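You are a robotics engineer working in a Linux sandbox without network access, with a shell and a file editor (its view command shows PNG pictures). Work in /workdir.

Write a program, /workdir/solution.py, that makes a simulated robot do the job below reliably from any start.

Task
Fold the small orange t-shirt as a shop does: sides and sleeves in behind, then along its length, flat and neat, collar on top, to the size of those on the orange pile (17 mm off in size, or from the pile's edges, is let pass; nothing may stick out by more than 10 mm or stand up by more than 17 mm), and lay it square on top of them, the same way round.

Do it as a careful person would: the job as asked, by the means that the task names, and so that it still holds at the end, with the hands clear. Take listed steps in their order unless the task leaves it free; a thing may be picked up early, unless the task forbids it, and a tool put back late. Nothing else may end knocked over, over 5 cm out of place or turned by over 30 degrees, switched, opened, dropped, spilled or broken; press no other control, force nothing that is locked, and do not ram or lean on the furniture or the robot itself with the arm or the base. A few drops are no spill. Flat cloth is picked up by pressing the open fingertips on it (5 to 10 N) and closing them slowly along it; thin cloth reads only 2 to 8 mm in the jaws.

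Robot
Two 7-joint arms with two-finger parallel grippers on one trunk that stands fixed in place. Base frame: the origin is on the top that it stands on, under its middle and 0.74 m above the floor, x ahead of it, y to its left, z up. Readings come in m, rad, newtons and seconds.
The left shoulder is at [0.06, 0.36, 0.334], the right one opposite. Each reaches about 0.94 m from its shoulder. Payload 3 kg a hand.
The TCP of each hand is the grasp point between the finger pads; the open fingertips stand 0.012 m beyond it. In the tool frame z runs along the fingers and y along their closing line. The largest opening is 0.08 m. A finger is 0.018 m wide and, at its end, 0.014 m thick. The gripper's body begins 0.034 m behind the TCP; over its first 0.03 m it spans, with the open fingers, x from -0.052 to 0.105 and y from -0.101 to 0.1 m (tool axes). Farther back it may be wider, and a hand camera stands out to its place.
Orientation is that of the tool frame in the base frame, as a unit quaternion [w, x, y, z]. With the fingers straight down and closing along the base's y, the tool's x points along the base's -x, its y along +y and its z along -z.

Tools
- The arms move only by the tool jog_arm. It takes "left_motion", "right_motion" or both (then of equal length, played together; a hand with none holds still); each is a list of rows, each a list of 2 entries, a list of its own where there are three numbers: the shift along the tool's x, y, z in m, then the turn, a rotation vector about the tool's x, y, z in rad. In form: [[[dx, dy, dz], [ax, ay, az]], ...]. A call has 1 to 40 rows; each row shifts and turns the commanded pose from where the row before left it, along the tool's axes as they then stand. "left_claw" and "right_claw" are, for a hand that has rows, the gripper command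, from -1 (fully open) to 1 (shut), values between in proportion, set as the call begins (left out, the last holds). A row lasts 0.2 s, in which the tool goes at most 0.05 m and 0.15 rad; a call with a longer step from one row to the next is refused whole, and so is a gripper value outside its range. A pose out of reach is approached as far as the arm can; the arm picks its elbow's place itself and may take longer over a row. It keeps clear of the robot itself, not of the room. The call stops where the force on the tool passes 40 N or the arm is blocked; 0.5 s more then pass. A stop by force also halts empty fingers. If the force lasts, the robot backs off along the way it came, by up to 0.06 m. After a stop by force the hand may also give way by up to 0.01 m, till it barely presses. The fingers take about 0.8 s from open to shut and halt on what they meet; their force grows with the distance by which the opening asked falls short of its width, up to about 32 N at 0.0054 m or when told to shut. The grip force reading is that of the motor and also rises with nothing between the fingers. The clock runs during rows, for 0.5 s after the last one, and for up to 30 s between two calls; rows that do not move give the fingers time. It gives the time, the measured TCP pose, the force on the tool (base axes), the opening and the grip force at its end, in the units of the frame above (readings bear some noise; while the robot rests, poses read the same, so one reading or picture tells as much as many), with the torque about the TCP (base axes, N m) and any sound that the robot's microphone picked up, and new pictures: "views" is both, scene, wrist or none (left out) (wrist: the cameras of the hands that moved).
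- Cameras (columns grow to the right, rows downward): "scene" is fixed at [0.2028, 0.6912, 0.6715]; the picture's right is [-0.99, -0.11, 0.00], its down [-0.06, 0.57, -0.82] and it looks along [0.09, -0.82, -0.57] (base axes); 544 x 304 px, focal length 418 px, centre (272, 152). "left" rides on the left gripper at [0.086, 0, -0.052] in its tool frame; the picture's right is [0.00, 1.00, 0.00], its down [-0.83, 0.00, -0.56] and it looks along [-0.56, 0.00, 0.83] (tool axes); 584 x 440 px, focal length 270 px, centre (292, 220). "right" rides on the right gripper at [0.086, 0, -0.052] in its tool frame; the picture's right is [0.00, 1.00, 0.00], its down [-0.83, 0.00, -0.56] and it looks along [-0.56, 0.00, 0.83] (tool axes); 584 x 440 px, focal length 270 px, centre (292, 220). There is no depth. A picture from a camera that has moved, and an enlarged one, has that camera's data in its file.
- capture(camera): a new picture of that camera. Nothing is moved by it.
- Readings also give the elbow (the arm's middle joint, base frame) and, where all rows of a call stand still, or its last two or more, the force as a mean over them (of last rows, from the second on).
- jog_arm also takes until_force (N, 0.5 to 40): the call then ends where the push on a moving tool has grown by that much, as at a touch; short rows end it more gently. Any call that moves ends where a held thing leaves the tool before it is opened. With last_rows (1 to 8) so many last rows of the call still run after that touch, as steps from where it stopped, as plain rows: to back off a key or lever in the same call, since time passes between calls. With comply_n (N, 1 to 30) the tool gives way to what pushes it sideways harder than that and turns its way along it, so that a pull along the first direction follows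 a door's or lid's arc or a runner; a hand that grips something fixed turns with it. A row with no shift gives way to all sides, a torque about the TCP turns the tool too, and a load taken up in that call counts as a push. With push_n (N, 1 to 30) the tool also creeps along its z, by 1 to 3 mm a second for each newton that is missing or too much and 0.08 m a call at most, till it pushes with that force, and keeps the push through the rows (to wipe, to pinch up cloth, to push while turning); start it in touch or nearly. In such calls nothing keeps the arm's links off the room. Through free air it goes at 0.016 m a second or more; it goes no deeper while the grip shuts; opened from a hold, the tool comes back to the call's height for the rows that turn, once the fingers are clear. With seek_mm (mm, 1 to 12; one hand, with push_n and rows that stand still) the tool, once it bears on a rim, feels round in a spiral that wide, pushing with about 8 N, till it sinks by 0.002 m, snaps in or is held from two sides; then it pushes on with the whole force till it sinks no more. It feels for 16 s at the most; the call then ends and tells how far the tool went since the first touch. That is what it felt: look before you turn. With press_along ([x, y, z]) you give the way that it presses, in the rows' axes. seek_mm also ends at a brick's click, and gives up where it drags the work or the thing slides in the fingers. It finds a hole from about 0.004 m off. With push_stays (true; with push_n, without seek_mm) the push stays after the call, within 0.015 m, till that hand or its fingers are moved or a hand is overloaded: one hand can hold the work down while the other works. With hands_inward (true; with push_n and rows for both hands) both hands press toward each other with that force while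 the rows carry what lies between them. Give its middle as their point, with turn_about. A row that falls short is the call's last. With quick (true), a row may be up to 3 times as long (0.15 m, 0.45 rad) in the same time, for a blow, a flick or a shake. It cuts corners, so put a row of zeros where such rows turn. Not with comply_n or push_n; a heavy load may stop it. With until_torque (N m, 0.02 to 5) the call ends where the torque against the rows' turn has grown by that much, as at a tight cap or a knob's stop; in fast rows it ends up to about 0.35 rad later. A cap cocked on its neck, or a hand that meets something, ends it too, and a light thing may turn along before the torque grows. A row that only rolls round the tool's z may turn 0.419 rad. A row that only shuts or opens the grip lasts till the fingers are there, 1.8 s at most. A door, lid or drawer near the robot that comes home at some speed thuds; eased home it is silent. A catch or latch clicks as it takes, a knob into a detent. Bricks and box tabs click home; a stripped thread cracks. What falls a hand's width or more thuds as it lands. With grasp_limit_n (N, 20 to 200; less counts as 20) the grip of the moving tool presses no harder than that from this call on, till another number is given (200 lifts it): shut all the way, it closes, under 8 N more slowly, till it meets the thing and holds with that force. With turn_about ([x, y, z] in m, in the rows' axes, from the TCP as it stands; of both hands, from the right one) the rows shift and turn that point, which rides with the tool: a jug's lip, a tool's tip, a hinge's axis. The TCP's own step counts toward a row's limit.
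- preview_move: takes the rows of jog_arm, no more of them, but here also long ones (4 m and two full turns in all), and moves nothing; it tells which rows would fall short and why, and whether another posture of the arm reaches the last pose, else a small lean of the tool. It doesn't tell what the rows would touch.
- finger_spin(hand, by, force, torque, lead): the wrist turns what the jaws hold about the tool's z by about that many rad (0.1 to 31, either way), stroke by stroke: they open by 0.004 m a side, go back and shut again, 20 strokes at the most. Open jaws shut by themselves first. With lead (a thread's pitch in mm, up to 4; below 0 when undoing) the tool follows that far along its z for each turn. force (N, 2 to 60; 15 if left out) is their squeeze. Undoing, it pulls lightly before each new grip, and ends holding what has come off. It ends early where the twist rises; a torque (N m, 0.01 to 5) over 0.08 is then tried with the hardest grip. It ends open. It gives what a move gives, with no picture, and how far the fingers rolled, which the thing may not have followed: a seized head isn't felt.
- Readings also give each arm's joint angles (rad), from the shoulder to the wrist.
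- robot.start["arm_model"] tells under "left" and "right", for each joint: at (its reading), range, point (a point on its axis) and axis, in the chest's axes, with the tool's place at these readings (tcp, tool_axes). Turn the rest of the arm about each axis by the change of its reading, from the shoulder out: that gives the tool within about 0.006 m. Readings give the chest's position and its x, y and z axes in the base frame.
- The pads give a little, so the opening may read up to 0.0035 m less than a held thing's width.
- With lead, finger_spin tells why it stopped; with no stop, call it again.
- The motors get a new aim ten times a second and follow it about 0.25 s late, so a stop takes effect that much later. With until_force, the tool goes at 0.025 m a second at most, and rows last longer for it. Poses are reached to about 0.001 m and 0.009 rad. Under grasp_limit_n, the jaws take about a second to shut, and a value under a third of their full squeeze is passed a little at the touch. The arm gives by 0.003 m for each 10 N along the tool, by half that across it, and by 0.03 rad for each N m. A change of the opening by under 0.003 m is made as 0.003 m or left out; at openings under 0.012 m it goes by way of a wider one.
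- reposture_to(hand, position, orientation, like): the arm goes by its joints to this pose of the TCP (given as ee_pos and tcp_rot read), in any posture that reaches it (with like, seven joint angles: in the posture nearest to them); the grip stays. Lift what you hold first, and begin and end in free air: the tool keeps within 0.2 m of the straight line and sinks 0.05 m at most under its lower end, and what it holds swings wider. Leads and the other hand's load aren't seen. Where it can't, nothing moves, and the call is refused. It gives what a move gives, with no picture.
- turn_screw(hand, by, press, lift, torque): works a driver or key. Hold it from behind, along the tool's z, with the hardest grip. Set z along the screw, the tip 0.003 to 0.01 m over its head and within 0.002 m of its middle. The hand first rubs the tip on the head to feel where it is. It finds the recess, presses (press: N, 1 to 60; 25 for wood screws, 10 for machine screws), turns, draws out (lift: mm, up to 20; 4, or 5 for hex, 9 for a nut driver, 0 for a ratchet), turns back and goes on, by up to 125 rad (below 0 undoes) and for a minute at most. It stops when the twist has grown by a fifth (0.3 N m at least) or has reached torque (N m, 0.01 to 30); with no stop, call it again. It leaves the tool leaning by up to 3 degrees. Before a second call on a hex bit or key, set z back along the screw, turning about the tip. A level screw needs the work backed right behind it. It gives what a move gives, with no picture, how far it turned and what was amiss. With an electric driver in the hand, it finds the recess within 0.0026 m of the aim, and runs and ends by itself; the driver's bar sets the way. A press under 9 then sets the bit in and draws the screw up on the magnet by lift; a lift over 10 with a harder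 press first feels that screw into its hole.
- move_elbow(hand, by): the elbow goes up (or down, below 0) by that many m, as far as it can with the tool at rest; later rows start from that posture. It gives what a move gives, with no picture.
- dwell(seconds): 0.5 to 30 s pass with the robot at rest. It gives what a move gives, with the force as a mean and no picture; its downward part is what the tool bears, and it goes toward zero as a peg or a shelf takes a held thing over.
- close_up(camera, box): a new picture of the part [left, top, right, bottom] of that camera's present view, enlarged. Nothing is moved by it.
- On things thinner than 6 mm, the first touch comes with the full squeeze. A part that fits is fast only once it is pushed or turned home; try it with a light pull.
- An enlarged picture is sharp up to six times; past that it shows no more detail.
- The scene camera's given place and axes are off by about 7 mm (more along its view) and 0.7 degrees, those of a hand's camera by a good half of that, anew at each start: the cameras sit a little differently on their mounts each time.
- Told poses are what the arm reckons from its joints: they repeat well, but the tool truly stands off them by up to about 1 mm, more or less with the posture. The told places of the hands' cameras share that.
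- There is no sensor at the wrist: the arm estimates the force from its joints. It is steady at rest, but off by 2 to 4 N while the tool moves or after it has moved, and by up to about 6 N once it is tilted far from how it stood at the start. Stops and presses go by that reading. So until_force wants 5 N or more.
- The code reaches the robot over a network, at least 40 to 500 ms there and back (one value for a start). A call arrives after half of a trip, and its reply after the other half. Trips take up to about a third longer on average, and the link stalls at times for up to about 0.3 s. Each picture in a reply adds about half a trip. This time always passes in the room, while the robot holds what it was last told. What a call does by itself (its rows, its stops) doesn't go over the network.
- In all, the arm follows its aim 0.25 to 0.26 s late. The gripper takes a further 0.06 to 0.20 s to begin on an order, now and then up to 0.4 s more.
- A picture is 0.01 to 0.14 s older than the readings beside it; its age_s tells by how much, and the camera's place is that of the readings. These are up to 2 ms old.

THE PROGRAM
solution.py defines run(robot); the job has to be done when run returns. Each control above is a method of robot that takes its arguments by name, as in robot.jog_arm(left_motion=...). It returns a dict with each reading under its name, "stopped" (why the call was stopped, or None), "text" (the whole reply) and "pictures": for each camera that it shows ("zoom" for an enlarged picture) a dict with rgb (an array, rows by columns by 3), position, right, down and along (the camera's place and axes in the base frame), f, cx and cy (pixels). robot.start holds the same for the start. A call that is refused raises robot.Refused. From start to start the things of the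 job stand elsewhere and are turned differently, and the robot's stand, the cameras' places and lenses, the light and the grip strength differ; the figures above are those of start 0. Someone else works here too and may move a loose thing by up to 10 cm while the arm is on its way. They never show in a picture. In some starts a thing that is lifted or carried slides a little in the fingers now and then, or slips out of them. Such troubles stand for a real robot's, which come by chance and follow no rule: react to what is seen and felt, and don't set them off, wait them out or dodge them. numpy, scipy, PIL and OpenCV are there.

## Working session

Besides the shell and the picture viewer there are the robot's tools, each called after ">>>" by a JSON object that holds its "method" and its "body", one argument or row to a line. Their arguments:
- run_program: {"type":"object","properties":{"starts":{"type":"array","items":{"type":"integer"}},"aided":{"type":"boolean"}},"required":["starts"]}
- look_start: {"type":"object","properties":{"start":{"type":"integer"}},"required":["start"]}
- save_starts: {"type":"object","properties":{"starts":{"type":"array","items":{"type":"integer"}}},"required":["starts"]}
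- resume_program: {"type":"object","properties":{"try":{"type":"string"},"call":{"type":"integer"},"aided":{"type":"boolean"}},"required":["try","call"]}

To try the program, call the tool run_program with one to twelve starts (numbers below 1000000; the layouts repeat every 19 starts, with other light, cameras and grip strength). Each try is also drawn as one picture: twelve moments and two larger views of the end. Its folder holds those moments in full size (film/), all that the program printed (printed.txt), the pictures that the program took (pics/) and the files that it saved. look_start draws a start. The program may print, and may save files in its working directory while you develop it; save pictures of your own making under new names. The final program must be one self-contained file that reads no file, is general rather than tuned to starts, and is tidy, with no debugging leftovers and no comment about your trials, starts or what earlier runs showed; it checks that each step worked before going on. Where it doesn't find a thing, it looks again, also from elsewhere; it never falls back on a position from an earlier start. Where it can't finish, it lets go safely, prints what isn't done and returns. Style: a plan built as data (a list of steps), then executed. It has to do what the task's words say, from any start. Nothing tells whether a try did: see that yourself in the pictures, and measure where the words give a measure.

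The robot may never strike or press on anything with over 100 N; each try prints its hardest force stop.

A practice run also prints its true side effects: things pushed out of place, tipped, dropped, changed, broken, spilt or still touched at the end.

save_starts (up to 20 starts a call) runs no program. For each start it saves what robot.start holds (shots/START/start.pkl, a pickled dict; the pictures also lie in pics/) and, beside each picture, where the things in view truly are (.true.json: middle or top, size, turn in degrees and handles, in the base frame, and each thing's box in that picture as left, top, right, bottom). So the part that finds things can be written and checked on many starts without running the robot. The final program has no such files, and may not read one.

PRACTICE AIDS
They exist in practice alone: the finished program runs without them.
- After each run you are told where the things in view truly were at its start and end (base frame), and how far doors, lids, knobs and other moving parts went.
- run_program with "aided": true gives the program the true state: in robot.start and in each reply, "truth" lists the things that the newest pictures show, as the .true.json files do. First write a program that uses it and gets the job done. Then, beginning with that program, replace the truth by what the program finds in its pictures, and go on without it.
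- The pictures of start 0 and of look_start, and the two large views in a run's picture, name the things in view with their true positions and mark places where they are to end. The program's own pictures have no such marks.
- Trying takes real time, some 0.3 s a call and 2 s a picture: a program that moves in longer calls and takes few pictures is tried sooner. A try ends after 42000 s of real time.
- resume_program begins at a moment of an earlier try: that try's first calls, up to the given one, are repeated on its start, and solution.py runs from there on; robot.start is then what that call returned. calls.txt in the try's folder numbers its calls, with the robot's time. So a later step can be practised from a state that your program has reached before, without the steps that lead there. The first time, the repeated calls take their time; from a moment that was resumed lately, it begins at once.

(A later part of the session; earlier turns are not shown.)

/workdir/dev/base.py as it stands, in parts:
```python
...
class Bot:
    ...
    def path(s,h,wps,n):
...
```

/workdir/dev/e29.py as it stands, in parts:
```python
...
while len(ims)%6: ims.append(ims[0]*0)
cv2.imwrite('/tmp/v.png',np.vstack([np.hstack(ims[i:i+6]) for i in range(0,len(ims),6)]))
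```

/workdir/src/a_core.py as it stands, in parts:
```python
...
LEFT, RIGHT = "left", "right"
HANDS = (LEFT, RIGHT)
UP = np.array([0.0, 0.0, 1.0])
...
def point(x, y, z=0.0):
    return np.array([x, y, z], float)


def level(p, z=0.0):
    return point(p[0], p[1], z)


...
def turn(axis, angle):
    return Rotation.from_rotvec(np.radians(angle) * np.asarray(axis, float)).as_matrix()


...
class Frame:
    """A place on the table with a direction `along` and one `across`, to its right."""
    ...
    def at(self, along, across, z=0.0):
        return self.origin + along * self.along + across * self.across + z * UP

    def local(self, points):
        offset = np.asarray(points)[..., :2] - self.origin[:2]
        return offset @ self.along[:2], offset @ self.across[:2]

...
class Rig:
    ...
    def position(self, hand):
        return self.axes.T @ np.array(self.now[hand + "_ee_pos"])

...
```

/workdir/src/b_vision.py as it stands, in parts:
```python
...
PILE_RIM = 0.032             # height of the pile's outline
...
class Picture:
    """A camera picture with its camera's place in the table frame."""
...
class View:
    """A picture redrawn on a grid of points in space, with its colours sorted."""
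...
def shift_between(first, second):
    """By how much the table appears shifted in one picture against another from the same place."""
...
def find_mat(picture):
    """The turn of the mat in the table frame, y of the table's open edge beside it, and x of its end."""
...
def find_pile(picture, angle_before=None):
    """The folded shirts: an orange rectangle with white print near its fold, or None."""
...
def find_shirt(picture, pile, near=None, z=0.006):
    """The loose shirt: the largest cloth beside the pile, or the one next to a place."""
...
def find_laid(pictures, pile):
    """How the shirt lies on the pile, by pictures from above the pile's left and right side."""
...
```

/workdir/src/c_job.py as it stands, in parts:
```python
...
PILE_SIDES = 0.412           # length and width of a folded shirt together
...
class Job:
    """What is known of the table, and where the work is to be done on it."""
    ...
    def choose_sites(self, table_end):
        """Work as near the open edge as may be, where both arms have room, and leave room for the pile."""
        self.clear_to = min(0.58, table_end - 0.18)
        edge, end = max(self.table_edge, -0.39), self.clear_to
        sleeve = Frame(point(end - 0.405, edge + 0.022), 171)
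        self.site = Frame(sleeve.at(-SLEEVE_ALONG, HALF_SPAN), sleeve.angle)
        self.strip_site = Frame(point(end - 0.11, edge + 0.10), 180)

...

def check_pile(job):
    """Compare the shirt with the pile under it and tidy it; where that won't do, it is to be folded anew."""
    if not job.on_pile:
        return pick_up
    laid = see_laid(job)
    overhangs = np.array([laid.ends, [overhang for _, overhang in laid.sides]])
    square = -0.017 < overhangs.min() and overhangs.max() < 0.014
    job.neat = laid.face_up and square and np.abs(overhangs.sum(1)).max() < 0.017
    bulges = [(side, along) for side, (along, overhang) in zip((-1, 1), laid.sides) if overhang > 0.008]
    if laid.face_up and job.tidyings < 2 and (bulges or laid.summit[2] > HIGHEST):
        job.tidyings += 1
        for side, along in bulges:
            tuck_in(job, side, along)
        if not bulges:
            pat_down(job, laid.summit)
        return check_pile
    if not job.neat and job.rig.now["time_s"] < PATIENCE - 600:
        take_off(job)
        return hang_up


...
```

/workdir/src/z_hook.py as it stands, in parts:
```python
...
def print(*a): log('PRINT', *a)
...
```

```bash
cd /workdir; cat runs/059_start119/pics/197_zoom.json; echo; sed -n 180,240p runs/059_start119/calls.txt | cut -c1-220; cat dev/e20.py; cat dev/mock.py | head -80
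```

```text
{"position": [0.654, 0.1247, 0.3603], "right": [-0.9197, 0.3927, -0.0018], "down": [0.3848, 0.9019, 0.1965], "along": [0.0788, 0.18, -0.9806], "f": 358.3, "cx": 292.7, "cy": 289.8, "age_s": 0.02}
180 395.0 s reposture_to
181 397.7 s reposture_to
182 399.1 s jog_arm
183 400.9 s jog_arm
184 402.5 s jog_arm
185 403.9 s jog_arm
186 406.5 s reposture_to
187 410.0 s reposture_to
188 411.4 s jog_arm
189 413.2 s jog_arm
190 414.7 s jog_arm
191 416.3 s jog_arm
192 421.4 s reposture_to
193 421.7 s close_up
194 423.8 s reposture_to
195 424.0 s close_up
196 427.8 s reposture_to
197 429.4 s jog_arm
198 432.4 s reposture_to
199 433.9 s jog_arm
200 435.4 s jog_arm
201 436.6 s jog_arm
202 438.1 s jog_arm
203 439.1 s jog_arm
204 441.0 s jog_arm
205 442.2 s jog_arm
206 443.8 s jog_arm
207 444.8 s jog_arm
208 446.4 s jog_arm
209 447.8 s jog_arm
210 449.5 s jog_arm
211 453.4 s jog_arm
212 454.3 s jog_arm
213 456.2 s jog_arm
214 457.2 s jog_arm
215 458.2 s jog_arm
216 460.7 s reposture_to
217 461.7 s jog_arm
218 462.9 s jog_arm
219 463.9 s jog_arm
220 464.9 s jog_arm
221 468.0 s reposture_to
222 470.9 s reposture_to
223 471.1 s close_up
224 472.6 s reposture_to
225 472.8 s close_up
226 475.9 s reposture_to
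227 477.4 s jog_arm
228 480.5 s reposture_to
229 482.0 s jog_arm
230 483.4 s jog_arm
231 484.8 s jog_arm
232 486.3 s jog_arm
233 487.4 s jog_arm
234 489.1 s jog_arm
235 490.3 s jog_arm
236 492.1 s jog_arm
237 493.0 s jog_arm
238 494.6 s jog_arm
239 495.8 s jog_arm
240 496.9 s jog_arm
import sys,pickle,glob,re,numpy as np,cv2
G={}; exec(''.join(open('/workdir/src/'+f).read() for f in('a_core.py','b_vision.py','c_job.py')),G); globals().update(G)
np.set_printoptions(precision=3,suppress=True)
def state(run,step):
    st=[l for l in open(f'runs/{run}/states.txt') if l.split()[1]==step][0].strip().split(' ',2)[2].replace('np.float64','float').replace('np.float32','float'); return eval(st)
def pic(f,st,hand='left'):
    d=pickle.load(open(f,'rb')); P=Picture(d['pic'],d['axes'])
    R=P.basis@np.linalg.inv(np.array([[0,1,0],[-0.8265,0,-0.563],[-0.563,0,0.8265]]).T); P.position+=R@np.array(st['cam'][hand]); return P,d
def getpile(st): p=st['pile']; return Pile(Frame(p[1][1],p[1][2]),p[2],p[3],None)
if __name__=='__main__':
  for run in sys.argv[1:]:
    run=run.split('/')[-1]
    for f in sorted(glob.glob(f'runs/{run}/*take_free_side.pkl')+glob.glob(f'runs/{run}/*take_shoulder.pkl')):
        st=state(run,'take_shoulder'); P,d=pic(f,st)
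        class J: pass
        J.site=Frame(st['site'][1],st['site'][2]); J.pile=getpile(st); J.half_strip=(J.pile.width-SPREAD)/2
        try:
            sh=find_shirt(P,J.pile,J.site.at(0.2,-0.06)); fl=read_flat(J,sh)
        except Setback as e: print(f,e); continue
        al,ac=fl.frame.local(sh.view.points); chest=(al>0.13)&(al<0.31)&(abs(ac+0.01)<0.06)
        print(f[5:-4],'print %.4f'%sh.view.print_share(chest),'len %.3f'%np.diff(sh.ends(fl.frame,0.06))[0],np.array(sh.edge(fl.frame,-1,0.05,0.18)),fl.fault[:100])
import sys,os,pickle,numpy as np,cv2
from scipy.spatial.transform import Rotation as Rot
G={}; exec(open('/workdir/solution.py').read(),G); globals().update({k:G[k] for k in 'Arm point heading turn UP Frame level HANDS'.split()})
sys.path.insert(0,'/workdir/dev'); from tab import TAB
os.makedirs('/tmp/mock',exist_ok=True); os.chdir('/tmp/mock')
AX=turn(UP,45)
MAT={0:(-0.044,-0.311),1:(-0.005,-0.305),2:(0.099,-0.416),3:(0.106,-0.464),5:(0.109,-0.455),7:(0.055,-0.302),9:(0.058,-0.404),15:(0.107,-0.306),17:(0,-0.417),18:(-0.092,-0.36),11:(0.115,-0.356)}
def segd(a,b,c,d):
    u=np.linspace(0,1,12)[:,None]; return np.linalg.norm((a+u*(b-a))[:,None]-(c+u*(d-c))[None],axis=-1).min()
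class Robot:
    class Refused(Exception): pass
    def __init__(s,k):
        s.start=pickle.load(open(f'/workdir/shots/{k}/start.pkl','rb')); s.k=k; s.t=0
        s.arm={h:Arm(s.start['arm_model'][h],np.array(s.start['chest position'])) for h in HANDS}
        s.q={h:np.array(s.start[h+'_joint angles']) for h in HANDS}; s.w={h:0.08 for h in HANDS}; s.pile=Frame(AX.T@level(TAB[k][1]),TAB[k][2]+45); s.worst={}
    def reply(s,stopped=None):
        r=dict(stopped=stopped,text='',time_s=s.t)
        for h in HANDS:
            p,R,_,_=s.arm[h].forward(s.q[h]); r.update({h+'_joint angles':s.q[h],h+'_ee_pos':p,h+'_tcp_rot':np.roll(Rot.from_matrix(R).as_quat(),1),h+'_grip_width':s.w[h],h+'_wrist_force':[0,0,0]})
        return r
    def check(s):
        L={}; m={}
        for h in HANDS:
            p,R,P,_=s.arm[h].forward(s.q[h]); L[h]=[P[0],P[3],P[4],P[6],p-0.05*R[:,2]]
            m[h[0]+'lim']=np.minimum(s.q[h]-s.arm[h].low,s.arm[h].high-s.q[h]).min()
            m[h[0]+'pole']=min(segd(a,b,point(0,0,0),point(0,0,0.9)) for a,b in zip(L[h],L[h][1:]))-0.1
        m['arms']=min(segd(a,b,c,d) for a,b in zip(L['left'],L['left'][1:]) for c,d in zip(L['right'],L['right'][1:]))-0.14
        for k,v in m.items():
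            if v<0.02:
                key=(G['DBG']['step'],k)
                if v<s.worst.get(key,(9,))[0]:
                    h='left' if k[0]=='l' else 'right'; s.worst[key]=(round(float(v),3),G['DBG']['calls'],(AX.T@s.arm[h].forward(s.q[h])[0]).round(2).tolist(),s.q[h].round(2).tolist())
    def jog_arm(s,**a):
        hs=[h for h in HANDS if h+'_motion' in a]; cmd={h:s.arm[h].forward(s.q[h])[:2] for h in hs}; p0=AX.T@s.arm[hs[0]].forward(s.q[hs[0]])[0]
        assert len({len(a[h+'_motion']) for h in hs})==1 and len(a[hs[0]+'_motion'])<=40
        for i in range(len(a[hs[0]+'_motion']) if a.get('until_force')!=6 else 5):
            for h in hs:
                d,r=a[h+'_motion'][i]; assert np.linalg.norm(d)<=0.05 and np.linalg.norm(r)<=0.15
                p,R=cmd[h]; p=p+R@d; R=R@Rot.from_rotvec(r).as_matrix(); cmd[h]=p,R
                for j in range(4):
                    p1,R1,P,A=s.arm[h].forward(s.q[h]); J=np.vstack([np.cross(A,p1-P).T,A.T]); e=np.r_[p-p1,Rot.from_matrix(R@R1.T).as_rotvec()]
                    s.q[h]=s.q[h]+J.T@np.linalg.solve(J@J.T+1e-5*np.eye(6),e)
            s.check(); s.t+=0.2
        for h in hs:
            if h+'_claw' in a: assert -1<=a[h+'_claw']<=1; s.w[h]=max(0.004,0.04*(1-a[h+'_claw']))
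        p1=AX.T@s.arm[hs[0]].forward(s.q[hs[0]])[0]
        if G["DBG"]["step"] in("fetch_board","return_board") and p1[2]<0.02 and "until_force" in a: pp,RR,P,_=s.arm[hs[0]].forward(s.q[hs[0]]); print("  board",G["DBG"]["step"],hs[0],p1.round(3),"reach %.3f"%np.linalg.norm(pp-0.207*RR[:,2]-P[0]),s.q[hs[0]].round(2))
        if G['DBG']['step'] in('make_room','return_board','fetch_board') and p0[2]<0.02 and p1[2]<0.02 and np.linalg.norm(p1-p0)>0.03:
            d=level(p1-p0); s.pile=Frame(s.pile.origin+d*(1-0.031/np.linalg.norm(d)),s.pile.angle)
        s.t+=0.7; return s.reply('touch' if a.get('until_force')==6 else None)
    def reposture_to(s,hand,position,orientation,like=None):
        if like is None: print('  no IK',G['DBG']['step'],hand,AX.T@position); raise s.Refused('x')
        q0=s.q[hand]
        for u in np.linspace(0,1,8): s.q[hand]=q0+u*(np.array(like)-q0); s.check()
        s.t+=4; return s.reply()
    def move_elbow(s,hand,by): 
        q=s.arm[hand].posture(*s.arm[hand].forward(s.q[hand])[:2]); print('  elbow',hand,G['DBG']['step'],s.q[hand].round(2),q is None or q.round(2))
        if q is not None: s.q[hand]=q
        return s.reply()
    def capture(s,camera): return s.close_up('left',[0,0,584,440])
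    def close_up(s,camera,box):
        p,R,_,_=s.arm[camera].forward(s.q[camera]); z=584/(box[2]-box[0])
        pic=dict(position=p+R@[0.086,0,-0.052],right=R@[0,1,0],down=R@[-0.8265,0,-0.563],along=R@[-0.563,0,0.8265],f=270*z,cx=(292-box[0])*z,cy=(220-box[1])*z,rgb=np.full((int((box[3]-box[1])*z),584,3),150,np.uint8))
        P=G['Picture'](pic,AX)
        def poly(pts,c,f=lambda x:x): cv2.fillPoly(pic['rgb'],[f(np.round(P.pixels(np.array(pts))).astype(np.int32))],c)
        def rect(F,a0,a1,l0,l1,z,c): poly([F.at(a0,l0,z),F.at(a0,l1,z),F.at(a1,l1,z),F.at(a1,l0,z)],c)
        mx,my=MAT[s.k]; F=Frame(point(mx,my),0); O=(215,100,45)
        rect(F,0,0.6,0.042,0.2,0,(150,120,95)); rect(F,0,0.444,-0.354,0,0,(45,60,110))
        rect(s.pile,-0.14,0.14,-0.115,0.115,0.006,(50,50,50)); rect(s.pile,-0.112,0.112,-0.093,0.093,0.032,O); rect(s.pile,-0.064,0.014,-0.05,0.05,0.046,(240,240,240))
        st=G['DBG']['step']; job=G.get('JOB')
        if st=='see_hanging': pic['rgb'][:]=150
        if st in('pick_up','bring_into_reach','align_cameras'):
            c=AX.T@level(TAB[s.k][0])
            if st=='pick_up' and c[0]<0.185: c=point(0.205,-0.16)
            F=Frame(c,-140); poly([F.at(*x) for x in((0.115,0.045),(0.08,0.045),(0,0.1),(-0.09,0),(0,-0.1),(0.095,-0.047),(0.115,-0.047))],O)
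        if st=='take_hem_corner': F=Frame(point(0.43,-0.11),215); poly([F.at(*x) for x in((0,0),(0.15,0.06),(0.35,0),(0.15,-0.06))],O)
        if st=='take_opposite_corner': F=Frame(point(0.19,-0.26),35); poly([F.at(*x) for x in((0,0),(0.15,0.06),(0.3,0),(0.15,-0.06))],O)
        if st=='take_other_sleeve': poly([point(0.24,-0.15),point(0.45,-0.06),point(0.45,-0.35),point(0.3,-0.33)],O)
        if st in('take_shoulder','take_free_side'): poly([job.site.at(*x) for x in((0,0.093),(0,-0.15),(0.24,-0.15),(0.225,-0.21),(0.315,-0.25),(0.38,-0.15),(0.425,-0.05),(0.425,0.05),(0.40,0.093))],O)
        if st=='fold_hem_up': rect(job.strip_site,0,0.425,-0.092,0.092,0.01,O)
```

```bash
cd /workdir; cat > dev/f1.py <<'EOF'
# sheets for runs of the final build
import sys,glob,json,os,numpy as np,cv2
G={}; exec(''.join(open('/workdir/src/'+f).read() for f in('a_core.py','b_vision.py','c_job.py')),G); globals().update(G)
np.set_printoptions(precision=3,suppress=True)
AX=turn(UP,45)
def load(f):
    d=json.load(open(f[:-4]+'.json')); d['rgb']=cv2.imread(f)[...,::-1].copy(); return Picture(d,AX)
def ortho(P,fr,z,a0,a1,h=0.125,g=0.001):
    ac,al=np.meshgrid(np.arange(-h,h,g),np.arange(a0,a1,g),indexing='ij')
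    return View(P,fr.at(al[...,None],ac[...,None])+z*UP).rgb.copy()
def parse(run):
    fs=sorted(glob.glob(f'runs/{run}/pics/*_zoom.png')); Ps=[load(f) for f in fs]
    kinds=[]
    for P in Ps:
        z=P.position[2]; kinds.append('pile' if abs(z-0.34)<0.004 else 'laid' if abs(z-0.36)<0.004 else 'flat' if abs(z-0.48)<0.004 else 'strip' if abs(z-0.42)<0.004 else 'packet' if abs(z-0.32)<0.004 else 'x')
    return fs,Ps,kinds
def getpile(Ps,kinds,upto):
    first=[P for P,k in zip(Ps,kinds) if k=='pile'][0]; p0=find_pile(first); scale=PILE_SIDES/(p0.length+p0.width)
    dz=(scale-1)*(first.position[2]-PILE_RIM)
    i=max(j for j in range(upto) if kinds[j]=='pile'); P=Ps[i]
    for Q in Ps: Q.position=Q.position+dz*UP
    return find_pile(P,p0.frame.angle)
if __name__=='__main__':
  rows=[]
  for run in sys.argv[1:]:
    run=run.split('/')[-1]; fs,Ps,kinds=parse(run)
    L=[i for i,k in enumerate(kinds) if k=='laid']
    if not L: print(run,'no laid'); continue
    pile=getpile(Ps,kinds,L[0]); ims=[]
    def last(k,n=1): return [Ps[i] for i in range(L[0]) if kinds[i]==k][-n]
    for k,n,z,hh in (('flat',1,0.008,0.27),('strip',1,0.01,0.24),('packet',2,0.018,0.135),('packet',1,0.018,0.135)):
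        P=last(k,n); sh=find_shirt(P,pile if k!='packet' else None,level(P.position),z); c=(sh.points.min(0)+sh.points.max(0))/2
        ang=180 if (k,n)!=('packet',1) else 270
        im=ortho(P,Frame(point(*c),ang),z,-hh,hh,0.18 if k=='flat' else 0.135); ims.append(cv2.resize(im,(int(im.shape[1]*270/im.shape[0]),270)))
    for i in L[-2:]:
        im=ortho(Ps[i],pile.frame,0.064,-0.145,0.145,0.135)
        cv2.rectangle(im,(int(145-pile.length*500),int(135-pile.width*500)),(int(145+pile.length*500),int(135+pile.width*500)),(0,255,0),1); ims.append(im)
    for a,b in zip(L[::2],L[1::2]):
        f=find_laid([Ps[a],Ps[b]],pile); print(run,os.path.basename(fs[a]),'ends',f.ends,'sides',np.array(f.sides).ravel(),'summit',np.array(pile.frame.local(f.summit)),f.summit[2].round(3),f.face_up,'pile',np.array(pile[1:3]))
        if a>L[0]+6: break
    row=np.hstack([im[:270] for im in ims]); cv2.putText(row,run,(3,12),0,0.45,(255,255,0)); rows.append(row)
  w=min(r.shape[1] for r in rows); cv2.imwrite('/tmp/v.png',np.vstack([r[:,:w] for r in rows])[...,::-1])
EOF
python3 dev/f1.py runs/059_start11[4-9]; cp /tmp/v.png /tmp/v1.png; python3 dev/f1.py runs/059_start12[0-5]; cp /tmp/v.png /tmp/v2.png
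```

```text
059_start114 209_zoom.png ends [0.003 0.002] sides [-0.046  0.009  0.032  0.009] summit [-0.022  0.028] 0.084 True pile [0.226 0.186]
059_start114 219_zoom.png ends [0.004 0.001] sides [-0.044  0.01   0.031  0.007] summit [-0.058 -0.018] 0.089 True pile [0.226 0.186]
059_start114 229_zoom.png ends [0.004 0.001] sides [-0.045  0.01   0.03   0.007] summit [-0.016  0.026] 0.084 True pile [0.226 0.186]Traceback (most recent call last):
  File "/workdir/dev/f1.py", line 29, in <module>
    pile=getpile(Ps,kinds,L[0]); ims=[]
  File "/workdir/dev/f1.py", line 18, in getpile
    first=[P for P,k in zip(Ps,kinds) if k=='pile'][0]; p0=find_pile(first); scale=PILE_SIDES/(p0.length+p0.width)
                                                                                               ^^^^^^^^^
AttributeError: 'NoneType' object has no attribute 'length'
Traceback (most recent call last):
  File "/workdir/dev/f1.py", line 29, in <module>
    pile=getpile(Ps,kinds,L[0]); ims=[]
  File "/workdir/dev/f1.py", line 18, in getpile
    first=[P for P,k in zip(Ps,kinds) if k=='pile'][0]; p0=find_pile(first); scale=PILE_SIDES/(p0.length+p0.width)
                                                                                               ^^^^^^^^^
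AttributeError: 'NoneType' object has no attribute 'length'
```

```bash
cd /workdir; python3 - <<'EOF'
import re
s=open('dev/f1.py').read()
s=s.replace("""        z=P.position[2]; kinds.append('pile' if abs(z-0.34)<0.004 else 'laid' if abs(z-0.36)<0.004 else 'flat' if abs(z-0.48)<0.004 else 'strip' if abs(z-0.42)<0.004 else 'packet' if abs(z-0.32)<0.004 else 'x')""",
"""        z=P.position[2]; far=P.position[0]>0.45; kinds.append('pile' if abs(z-0.34)<0.004 and far else 'laid' if abs(z-0.36)<0.004 and far else 'flat' if abs(z-0.48)<0.004 else 'strip' if abs(z-0.42)<0.004 else 'packet' if abs(z-0.32)<0.004 else 'x')""")
open('dev/f1.py','w').write(s)
EOF
python3 dev/f1.py runs/059_start11[4-9]; cp /tmp/v.png /tmp/v1.png; python3 dev/f1.py runs/059_start12[0-5]; cp /tmp/v.png /tmp/v2.png
```

```text
059_start114 209_zoom.png ends [0.003 0.002] sides [-0.046  0.009  0.032  0.009] summit [-0.022  0.028] 0.084 True pile [0.226 0.186]
059_start114 219_zoom.png ends [0.004 0.001] sides [-0.044  0.01   0.031  0.007] summit [-0.058 -0.018] 0.089 True pile [0.226 0.186]
059_start114 229_zoom.png ends [0.004 0.001] sides [-0.045  0.01   0.03   0.007] summit [-0.016  0.026] 0.084 True pile [0.226 0.186]
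059_start115 208_zoom.png ends [-0.003  0.005] sides [-0.073  0.006  0.035  0.   ] summit [0.006 0.026] 0.081 True pile [0.225 0.187]
059_start116 196_zoom.png ends [-0.003  0.001] sides [ 0.045  0.013 -0.021  0.003] summit [0.026 0.034] 0.086 True pile [0.226 0.187]
059_start116 208_zoom.png ends [-0.003  0.001] sides [ 0.044  0.01  -0.02   0.003] summit [0.024 0.032] 0.086 True pile [0.226 0.187]
059_start116 220_zoom.png ends [-0.003  0.001] sides [ 0.044  0.009 -0.021  0.004] summit [0.024 0.034] 0.086 True pile [0.226 0.187]
059_start117 213_zoom.png ends [-0.001  0.01 ] sides [ 0.028 -0.001  0.028  0.004] summit [0.038 0.022] 0.082 True pile [0.224 0.188]
059_start118 243_zoom.png ends [0.005 0.008] sides [ 0.048  0.004 -0.001  0.003] summit [-0.066 -0.028] 0.084 True pile [0.225 0.187]
059_start119 197_zoom.png ends [-0.001 -0.003] sides [0.058 0.024 0.066 0.013] summit [0.054 0.032] 0.084 True pile [0.225 0.186]
059_start119 215_zoom.png ends [ 0.002 -0.007] sides [0.06  0.021 0.068 0.011] summit [0.044 0.024] 0.08 True pile [0.225 0.186]
059_start119 232_zoom.png ends [ 0.003 -0.009] sides [0.054 0.019 0.068 0.011] summit [-0.084  0.016] 0.082 True pile [0.225 0.186]
059_start119 265_zoom.png ends [ 0.002 -0.009] sides [0.054 0.019 0.068 0.012] summit [-0.08   0.018] 0.083 True pile [0.225 0.186]
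059_start119 298_zoom.png ends [ 0.002 -0.009] sides [0.054 0.019 0.068 0.011] summit [-0.08   0.024] 0.082 True pile [0.225 0.186]
059_start120 205_zoom.png ends [-0.002  0.002] sides [ 0.04   0.002 -0.011 -0.   ] summit [-0.024  0.04 ] 0.076 True pile [0.225 0.187]
059_start121 203_zoom.png ends [-0.003 -0.   ] sides [ 0.015 -0.002  0.054  0.002] summit [-0.074  0.032] 0.078 True pile [0.225 0.187]
059_start122 204_zoom.png ends [ 0.002 -0.004] sides [0.071 0.012 0.063 0.007] summit [-0.032  0.038] 0.075 True pile [0.225 0.187]
059_start122 216_zoom.png ends [ 0.001 -0.003] sides [0.049 0.008 0.061 0.007] summit [0.036 0.066] 0.075 True pile [0.225 0.187]
059_start122 228_zoom.png ends [ 0.002 -0.004] sides [0.043 0.007 0.063 0.007] summit [-0.026  0.032] 0.075 True pile [0.225 0.187]
059_start123 204_zoom.png ends [-0.    -0.006] sides [ 0.056  0.014  0.044 -0.001] summit [-0.054  0.018] 0.086 True pile [0.226 0.186]
059_start123 216_zoom.png ends [-0.001 -0.006] sides [ 0.042  0.011  0.045 -0.   ] summit [-0.058  0.014] 0.085 True pile [0.226 0.186]
059_start123 227_zoom.png ends [-0.001 -0.006] sides [0.038 0.01  0.049 0.001] summit [-0.056  0.014] 0.083 True pile [0.226 0.186]
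059_start124 207_zoom.png ends [-0.004  0.006] sides [0.071 0.008 0.056 0.014] summit [-0.024  0.03 ] 0.079 True pile [0.222 0.184]
059_start124 217_zoom.png ends [-0.002  0.007] sides [0.075 0.012 0.053 0.01 ] summit [-0.038  0.026] 0.079 True pile [0.222 0.184]
059_start124 235_zoom.png ends [-0.002  0.006] sides [0.07  0.008 0.052 0.01 ] summit [-0.05   0.026] 0.079 True pile [0.222 0.184]
059_start125 199_zoom.png ends [-0.002  0.002] sides [0.067 0.006 0.031 0.005] summit [-0.002  0.022] 0.085 True pile [0.225 0.186]
059_start125 209_zoom.png ends [-0.002  0.002] sides [0.065 0.006 0.031 0.006] summit [0.03  0.018] 0.081 True pile [0.225 0.186]
```

View /tmp/v1.png

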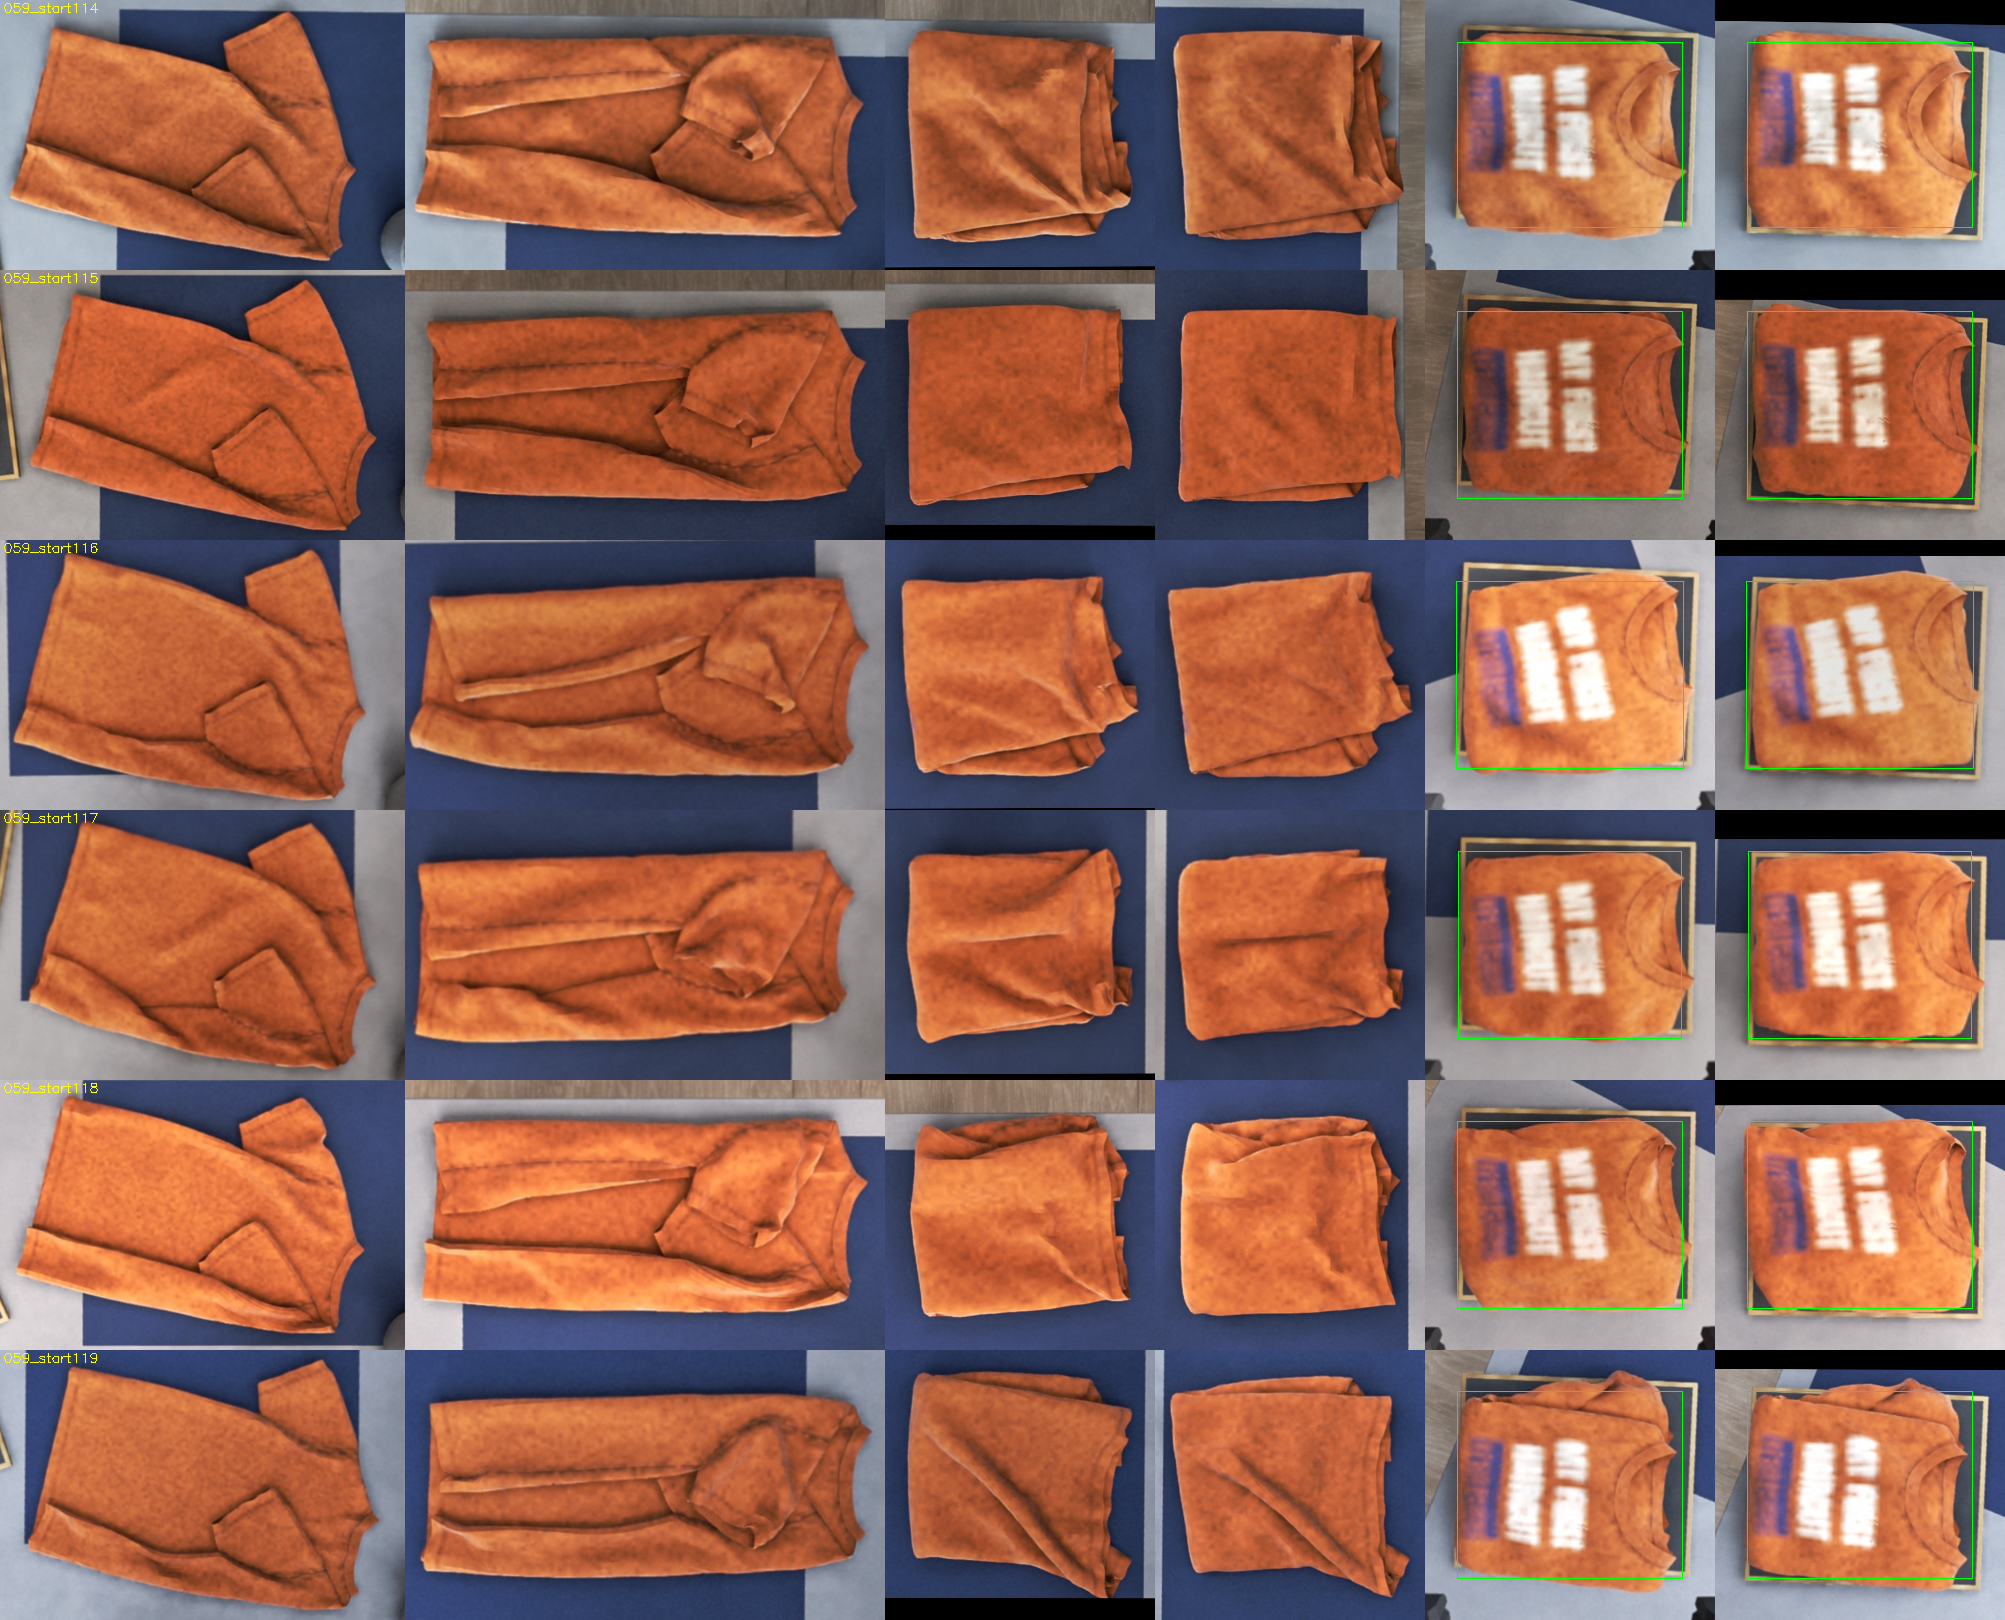

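View /tmp/v2.png

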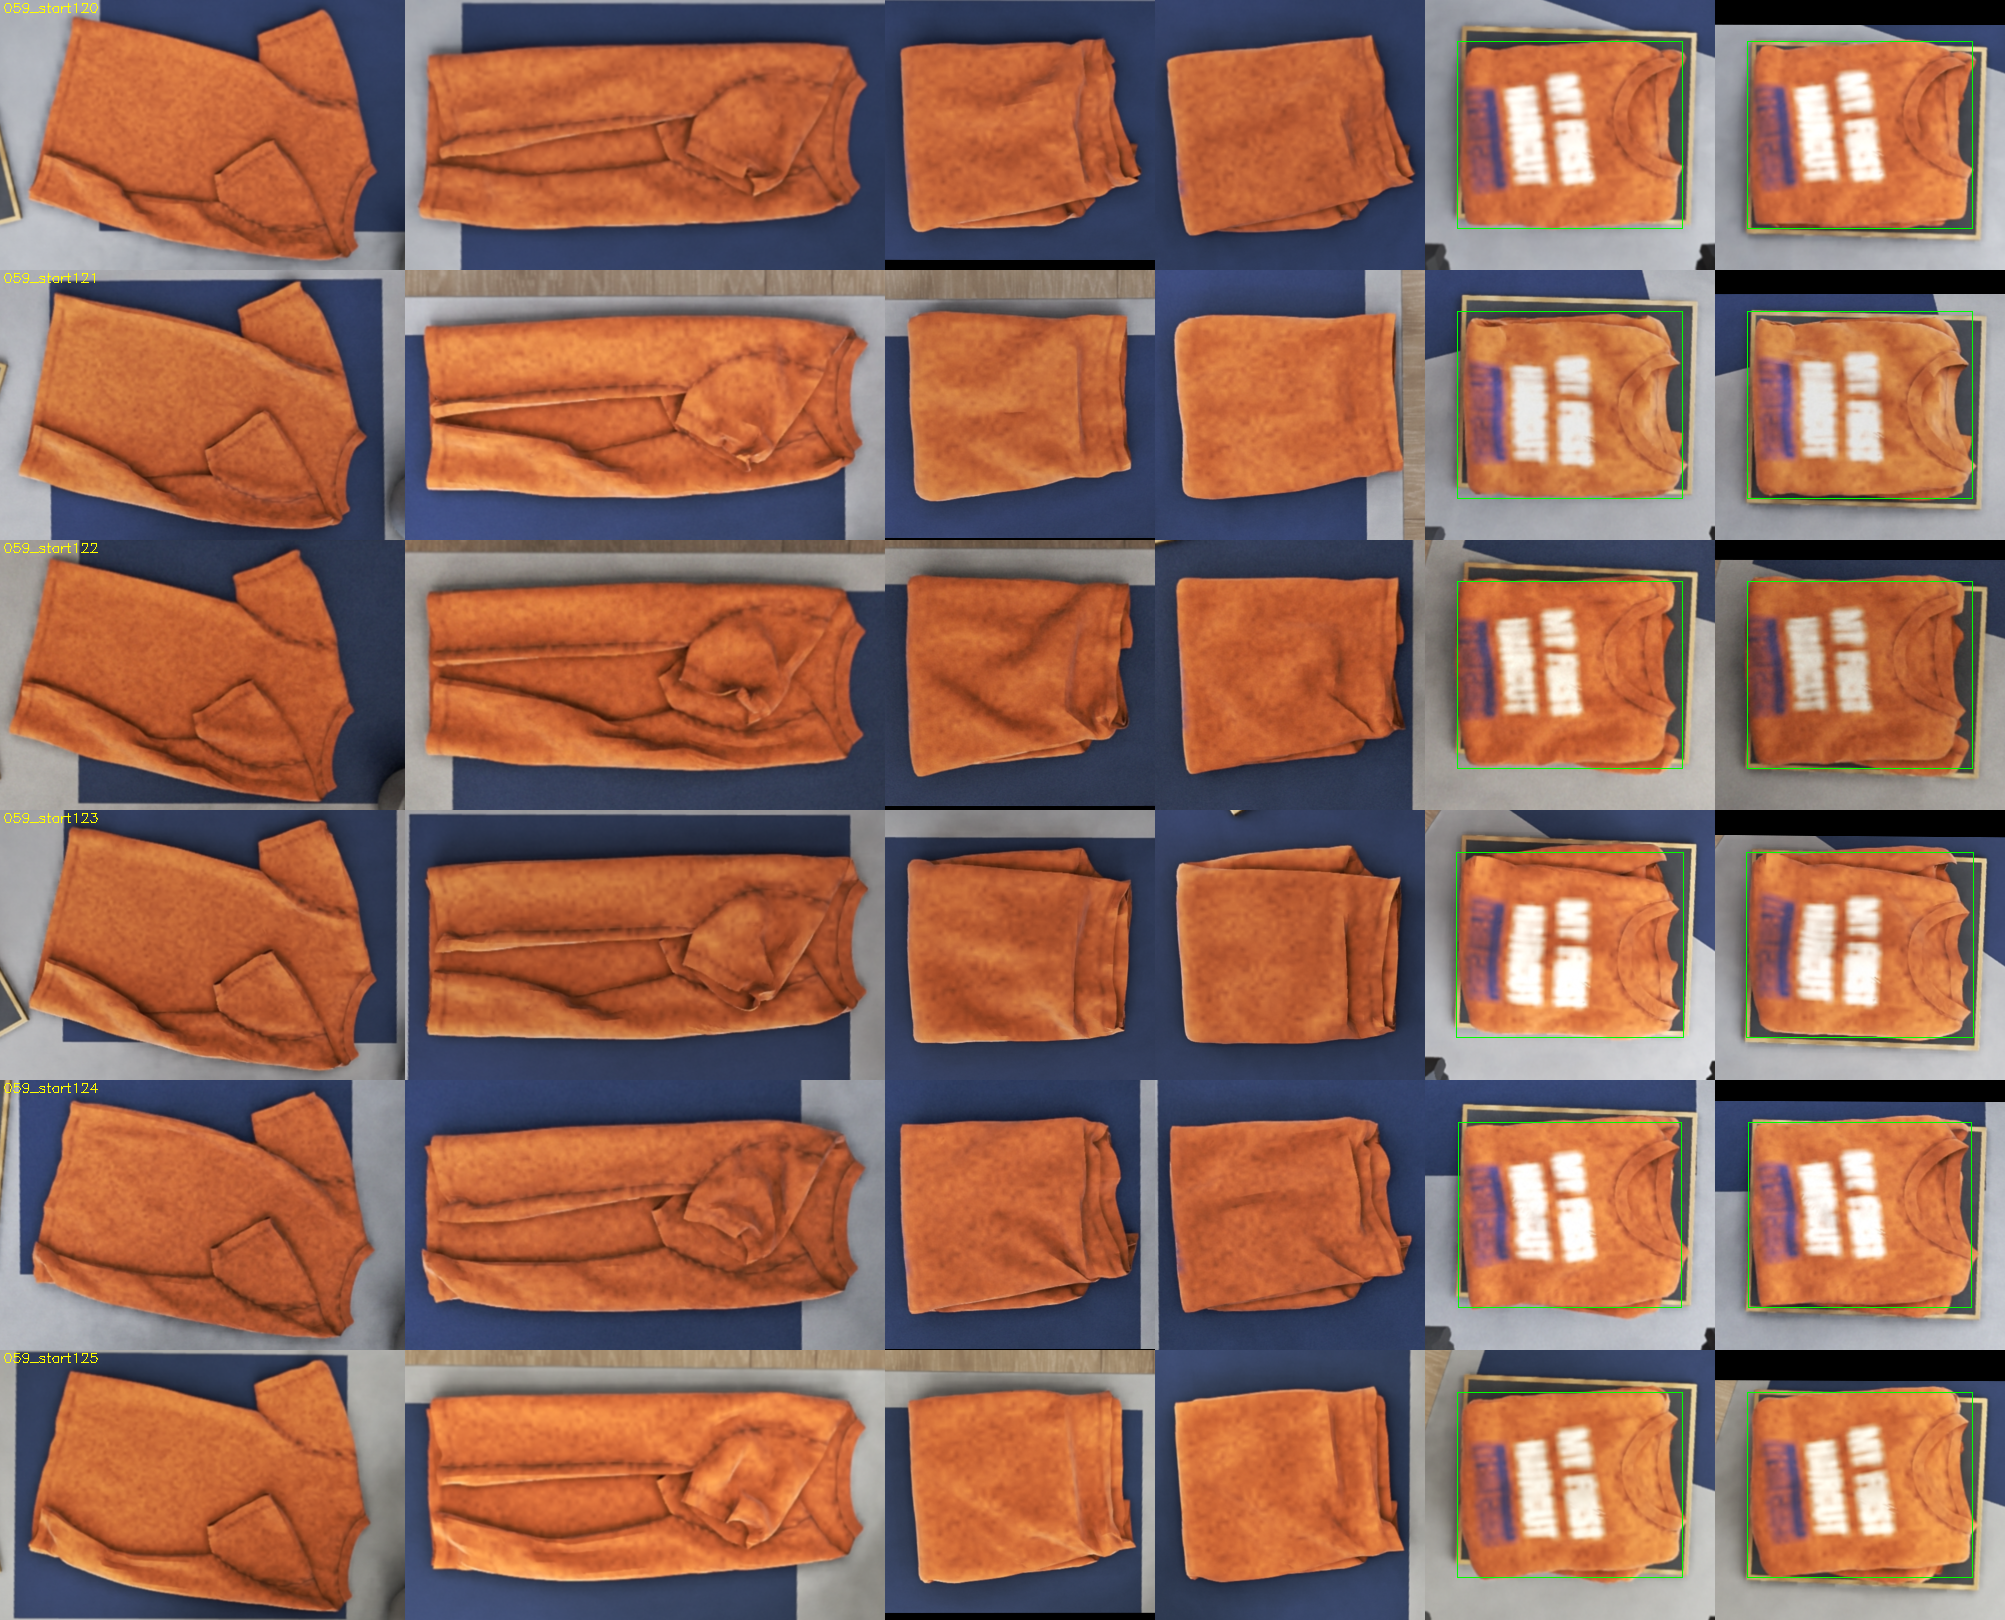

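```bash
cd /workdir; cat > dev/f2.py <<'EOF'
# states.txt for a run of the final build (fold_hem_up and check_pile)
import sys; sys.path.insert(0,'/workdir/dev'); from f1 import *
MOUNT=np.array([[0,1,0],[-0.8265,0,-0.563],[-0.563,0,0.8265]]).T
def rot(P): return P.basis@np.linalg.inv(MOUNT)
def enc(v):
    if isinstance(v, Picture): return None
    if isinstance(v, Frame): return ('Frame', v.origin.tolist(), float(v.angle))
    if isinstance(v, tuple) and hasattr(v, '_fields'): return (type(v).__name__,) + tuple(enc(x) for x in v)
    return v.tolist() if isinstance(v, (np.ndarray, np.generic)) else v
for run in sys.argv[1:]:
    run=run.split('/')[-1]; fs,Ps,kinds=parse(run)
    calls=[int(l.split()[0]) for l in open(f'runs/{run}/calls.txt') if 'close_up' in l]; assert len(calls)==len(Ps)
    job=Job.__new__(Job); _,job.table_edge,end=find_mat(Ps[0]); job.choose_sites(end)
    cam={}
    for h,(a,b) in zip(HANDS,(Ps[1:3],Ps[3:5])): cam[h]=np.linalg.lstsq((rot(a)-rot(b))[:2],shift_between(a,b),rcond=None)[0]
    idx=[i for i,k in enumerate(kinds) if k=='pile']
    def fixed(i):
        P=load(fs[i]); P.position+=rot(P)@cam[LEFT]; return P
    P=fixed(idx[0]); p0=find_pile(P); scale=PILE_SIDES/(p0.length+p0.width); cam[LEFT]=cam[LEFT]+rot(P).T@UP*(scale-1)*(P.position[2]-PILE_RIM)
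    p0=find_pile(fixed(idx[0])); out=[]
    for step,kind,back in (('fold_hem_up','strip',3),('check_pile','laid',2)):
        i=kinds.index(kind); pile=find_pile(fixed(max(j for j in idx if j<i)),p0.frame.angle)
        st=dict(table_edge=job.table_edge,clear_to=job.clear_to,site=enc(job.site),strip_site=enc(job.strip_site),pile=enc(pile),pushed=float((pile.frame.origin-p0.frame.origin)@p0.frame.across),holding=[],cam={h:e.tolist() for h,e in cam.items()})
        if step=='check_pile': st.update(on_pile=True,packet=enc(Frame(point(0.28,-0.12),270)))
        out.append(f'{calls[i]-back} {step} {st}')
    open(f'runs/{run}/states.txt','w').write('\n'.join(out)+'\n'); print(run,[o.split()[:2] for o in out],cam)
EOF
python3 dev/f2.py runs/059_start*; cat runs/059_start119/states.txt; sed -n 118,145p runs/059_start119/calls.txt; cat src/t_b.py; cat dev/vw.py
```

```text
059_start114 [['110', 'fold_hem_up'], ['172', 'check_pile']] {'left': array([-0.   ,  0.003, -0.003]), 'right': array([0.001, 0.002, 0.   ])}
059_start115 [['108', 'fold_hem_up'], ['170', 'check_pile']] {'left': array([-0.005, -0.004,  0.001]), 'right': array([0.001, 0.002, 0.   ])}
059_start116 [['97', 'fold_hem_up'], ['159', 'check_pile']] {'left': array([ 0.006,  0.   , -0.003]), 'right': array([0.002, 0.002, 0.001])}
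059_start117 [['104', 'fold_hem_up'], ['175', 'check_pile']] {'left': array([-0.002, -0.003, -0.002]), 'right': array([-0.002,  0.002, -0.001])}
059_start118 [['136', 'fold_hem_up'], ['202', 'check_pile']] {'left': array([-0.002,  0.001, -0.002]), 'right': array([-0.002,  0.003, -0.001])}
059_start119 [['97', 'fold_hem_up'], ['159', 'check_pile']] {'left': array([ 0.003, -0.002, -0.008]), 'right': array([-0.003, -0.001, -0.001])}
059_start120 [['106', 'fold_hem_up'], ['168', 'check_pile']] {'left': array([-0.001, -0.001, -0.004]), 'right': array([ 0.001, -0.003,  0.001])}
059_start121 [['104', 'fold_hem_up'], ['166', 'check_pile']] {'left': array([-0.   , -0.004,  0.001]), 'right': array([0.003, 0.001, 0.001])}
059_start122 [['104', 'fold_hem_up'], ['166', 'check_pile']] {'left': array([ 0.004, -0.003,  0.008]), 'right': array([ 0.001, -0.005,  0.   ])}
059_start123 [['104', 'fold_hem_up'], ['166', 'check_pile']] {'left': array([-0.004, -0.004, -0.   ]), 'right': array([ 0.001, -0.005,  0.   ])}
059_start124 [['106', 'fold_hem_up'], ['168', 'check_pile']] {'left': array([ 0.002, -0.004, -0.004]), 'right': array([0.002, 0.002, 0.001])}
059_start125 [['99', 'fold_hem_up'], ['161', 'check_pile']] {'left': array([-0.005, -0.004,  0.007]), 'right': array([0., 0., 0.])}
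97 fold_hem_up {'table_edge': -0.4959999999999999, 'clear_to': 0.58, 'site': ('Frame', [0.525230443547526, -0.17035477133888832, 0.0], 171.0), 'strip_site': ('Frame', [0.47, -0.29000000000000004, 0.0], 180.0), 'pile': ('Pile', ('Frame', [0.7308951020240784, -0.3060055673122406, 0.0], 111.44775009155273), 0.22590665519237518, 0.1859508454799652, None), 'pushed': 0.0, 'holding': [], 'cam': {'left': [0.002796354505768673, -0.002124407619769569, -0.00842901844042708], 'right': [-0.002720187568626813, -0.0005115030132282002, -0.0011575763836022125]}}
159 check_pile {'table_edge': -0.4959999999999999, 'clear_to': 0.58, 'site': ('Frame', [0.525230443547526, -0.17035477133888832, 0.0], 171.0), 'strip_site': ('Frame', [0.47, -0.29000000000000004, 0.0], 180.0), 'pile': ('Pile', ('Frame', [0.5932759046554565, -0.3566896915435791, 0.0], 111.80146789550781), 0.22580556571483612, 0.18606668710708618, None), 'pushed': -0.1466220429903831, 'holding': [], 'cam': {'left': [0.002796354505768673, -0.002124407619769569, -0.00842901844042708], 'right': [-0.002720187568626813, -0.0005115030132282002, -0.0011575763836022125]}, 'on_pile': True, 'packet': ('Frame', [0.28, -0.12, 0.0], 270.0)}
118 255.9 s jog_arm
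119 261.5 s jog_arm
120 263.0 s jog_arm
121 265.4 s reposture_to
122 269.0 s reposture_to
123 269.2 s close_up
124 274.4 s reposture_to
125 276.4 s jog_arm
126 279.7 s jog_arm
127 283.3 s jog_arm
128 285.1 s jog_arm
129 290.3 s reposture_to
130 290.6 s close_up
131 291.8 s reposture_to
132 292.1 s close_up
133 294.6 s reposture_to
134 294.9 s close_up
135 299.9 s reposture_to
136 303.0 s reposture_to
137 306.5 s jog_arm
138 307.9 s jog_arm
139 309.9 s jog_arm
140 311.9 s jog_arm
141 317.3 s jog_arm
142 321.7 s jog_arm
143 323.2 s jog_arm
144 324.5 s jog_arm
145 325.9 s jog_arm

def let_go(job):
    snap(job, 'fail'); raise StopIteration
def tuck_in(job, *a): raise StopIteration
pat_down = tuck_in
_follow = Rig.follow
class J: pass
def follow(rig, stations, **o):
    J.rig = rig; r = _follow(rig, stations, **o)
    if DBG['step'] == 'lay_on_pile' and o.get('rest'):
        for h in HANDS: snap(J, 'held' + h[0], h, [150, 40, 434, 300])
    return r
Rig.follow = follow
import sys
from PIL import Image,ImageDraw
def mont(files,cols=3,w=560,out='/tmp/v.png'):
    ims=[Image.open(f).convert('RGB') if isinstance(f,str) else Image.fromarray(f) for f in files]
    ims=[i.resize((w,int(i.height*w/i.width)),Image.LANCZOS) for i in ims]
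    rows=[ims[i:i+cols] for i in range(0,len(ims),cols)]
    W=Image.new('RGB',(w*min(cols,len(ims)),sum(max(i.height for i in r) for r in rows)))
    y=0;k=0
    for r in rows:
        for j,i in enumerate(r):
            W.paste(i,(j*w,y))
            if isinstance(files[k],str): ImageDraw.Draw(W).text((j*w+3,y+3),files[k].split('runs/')[-1],fill='yellow')
            k+=1
        y+=max(i.height for i in r)
    W.save(out)
if __name__=='__main__': mont(sys.argv[3:],int(sys.argv[1]),int(sys.argv[2]))
```

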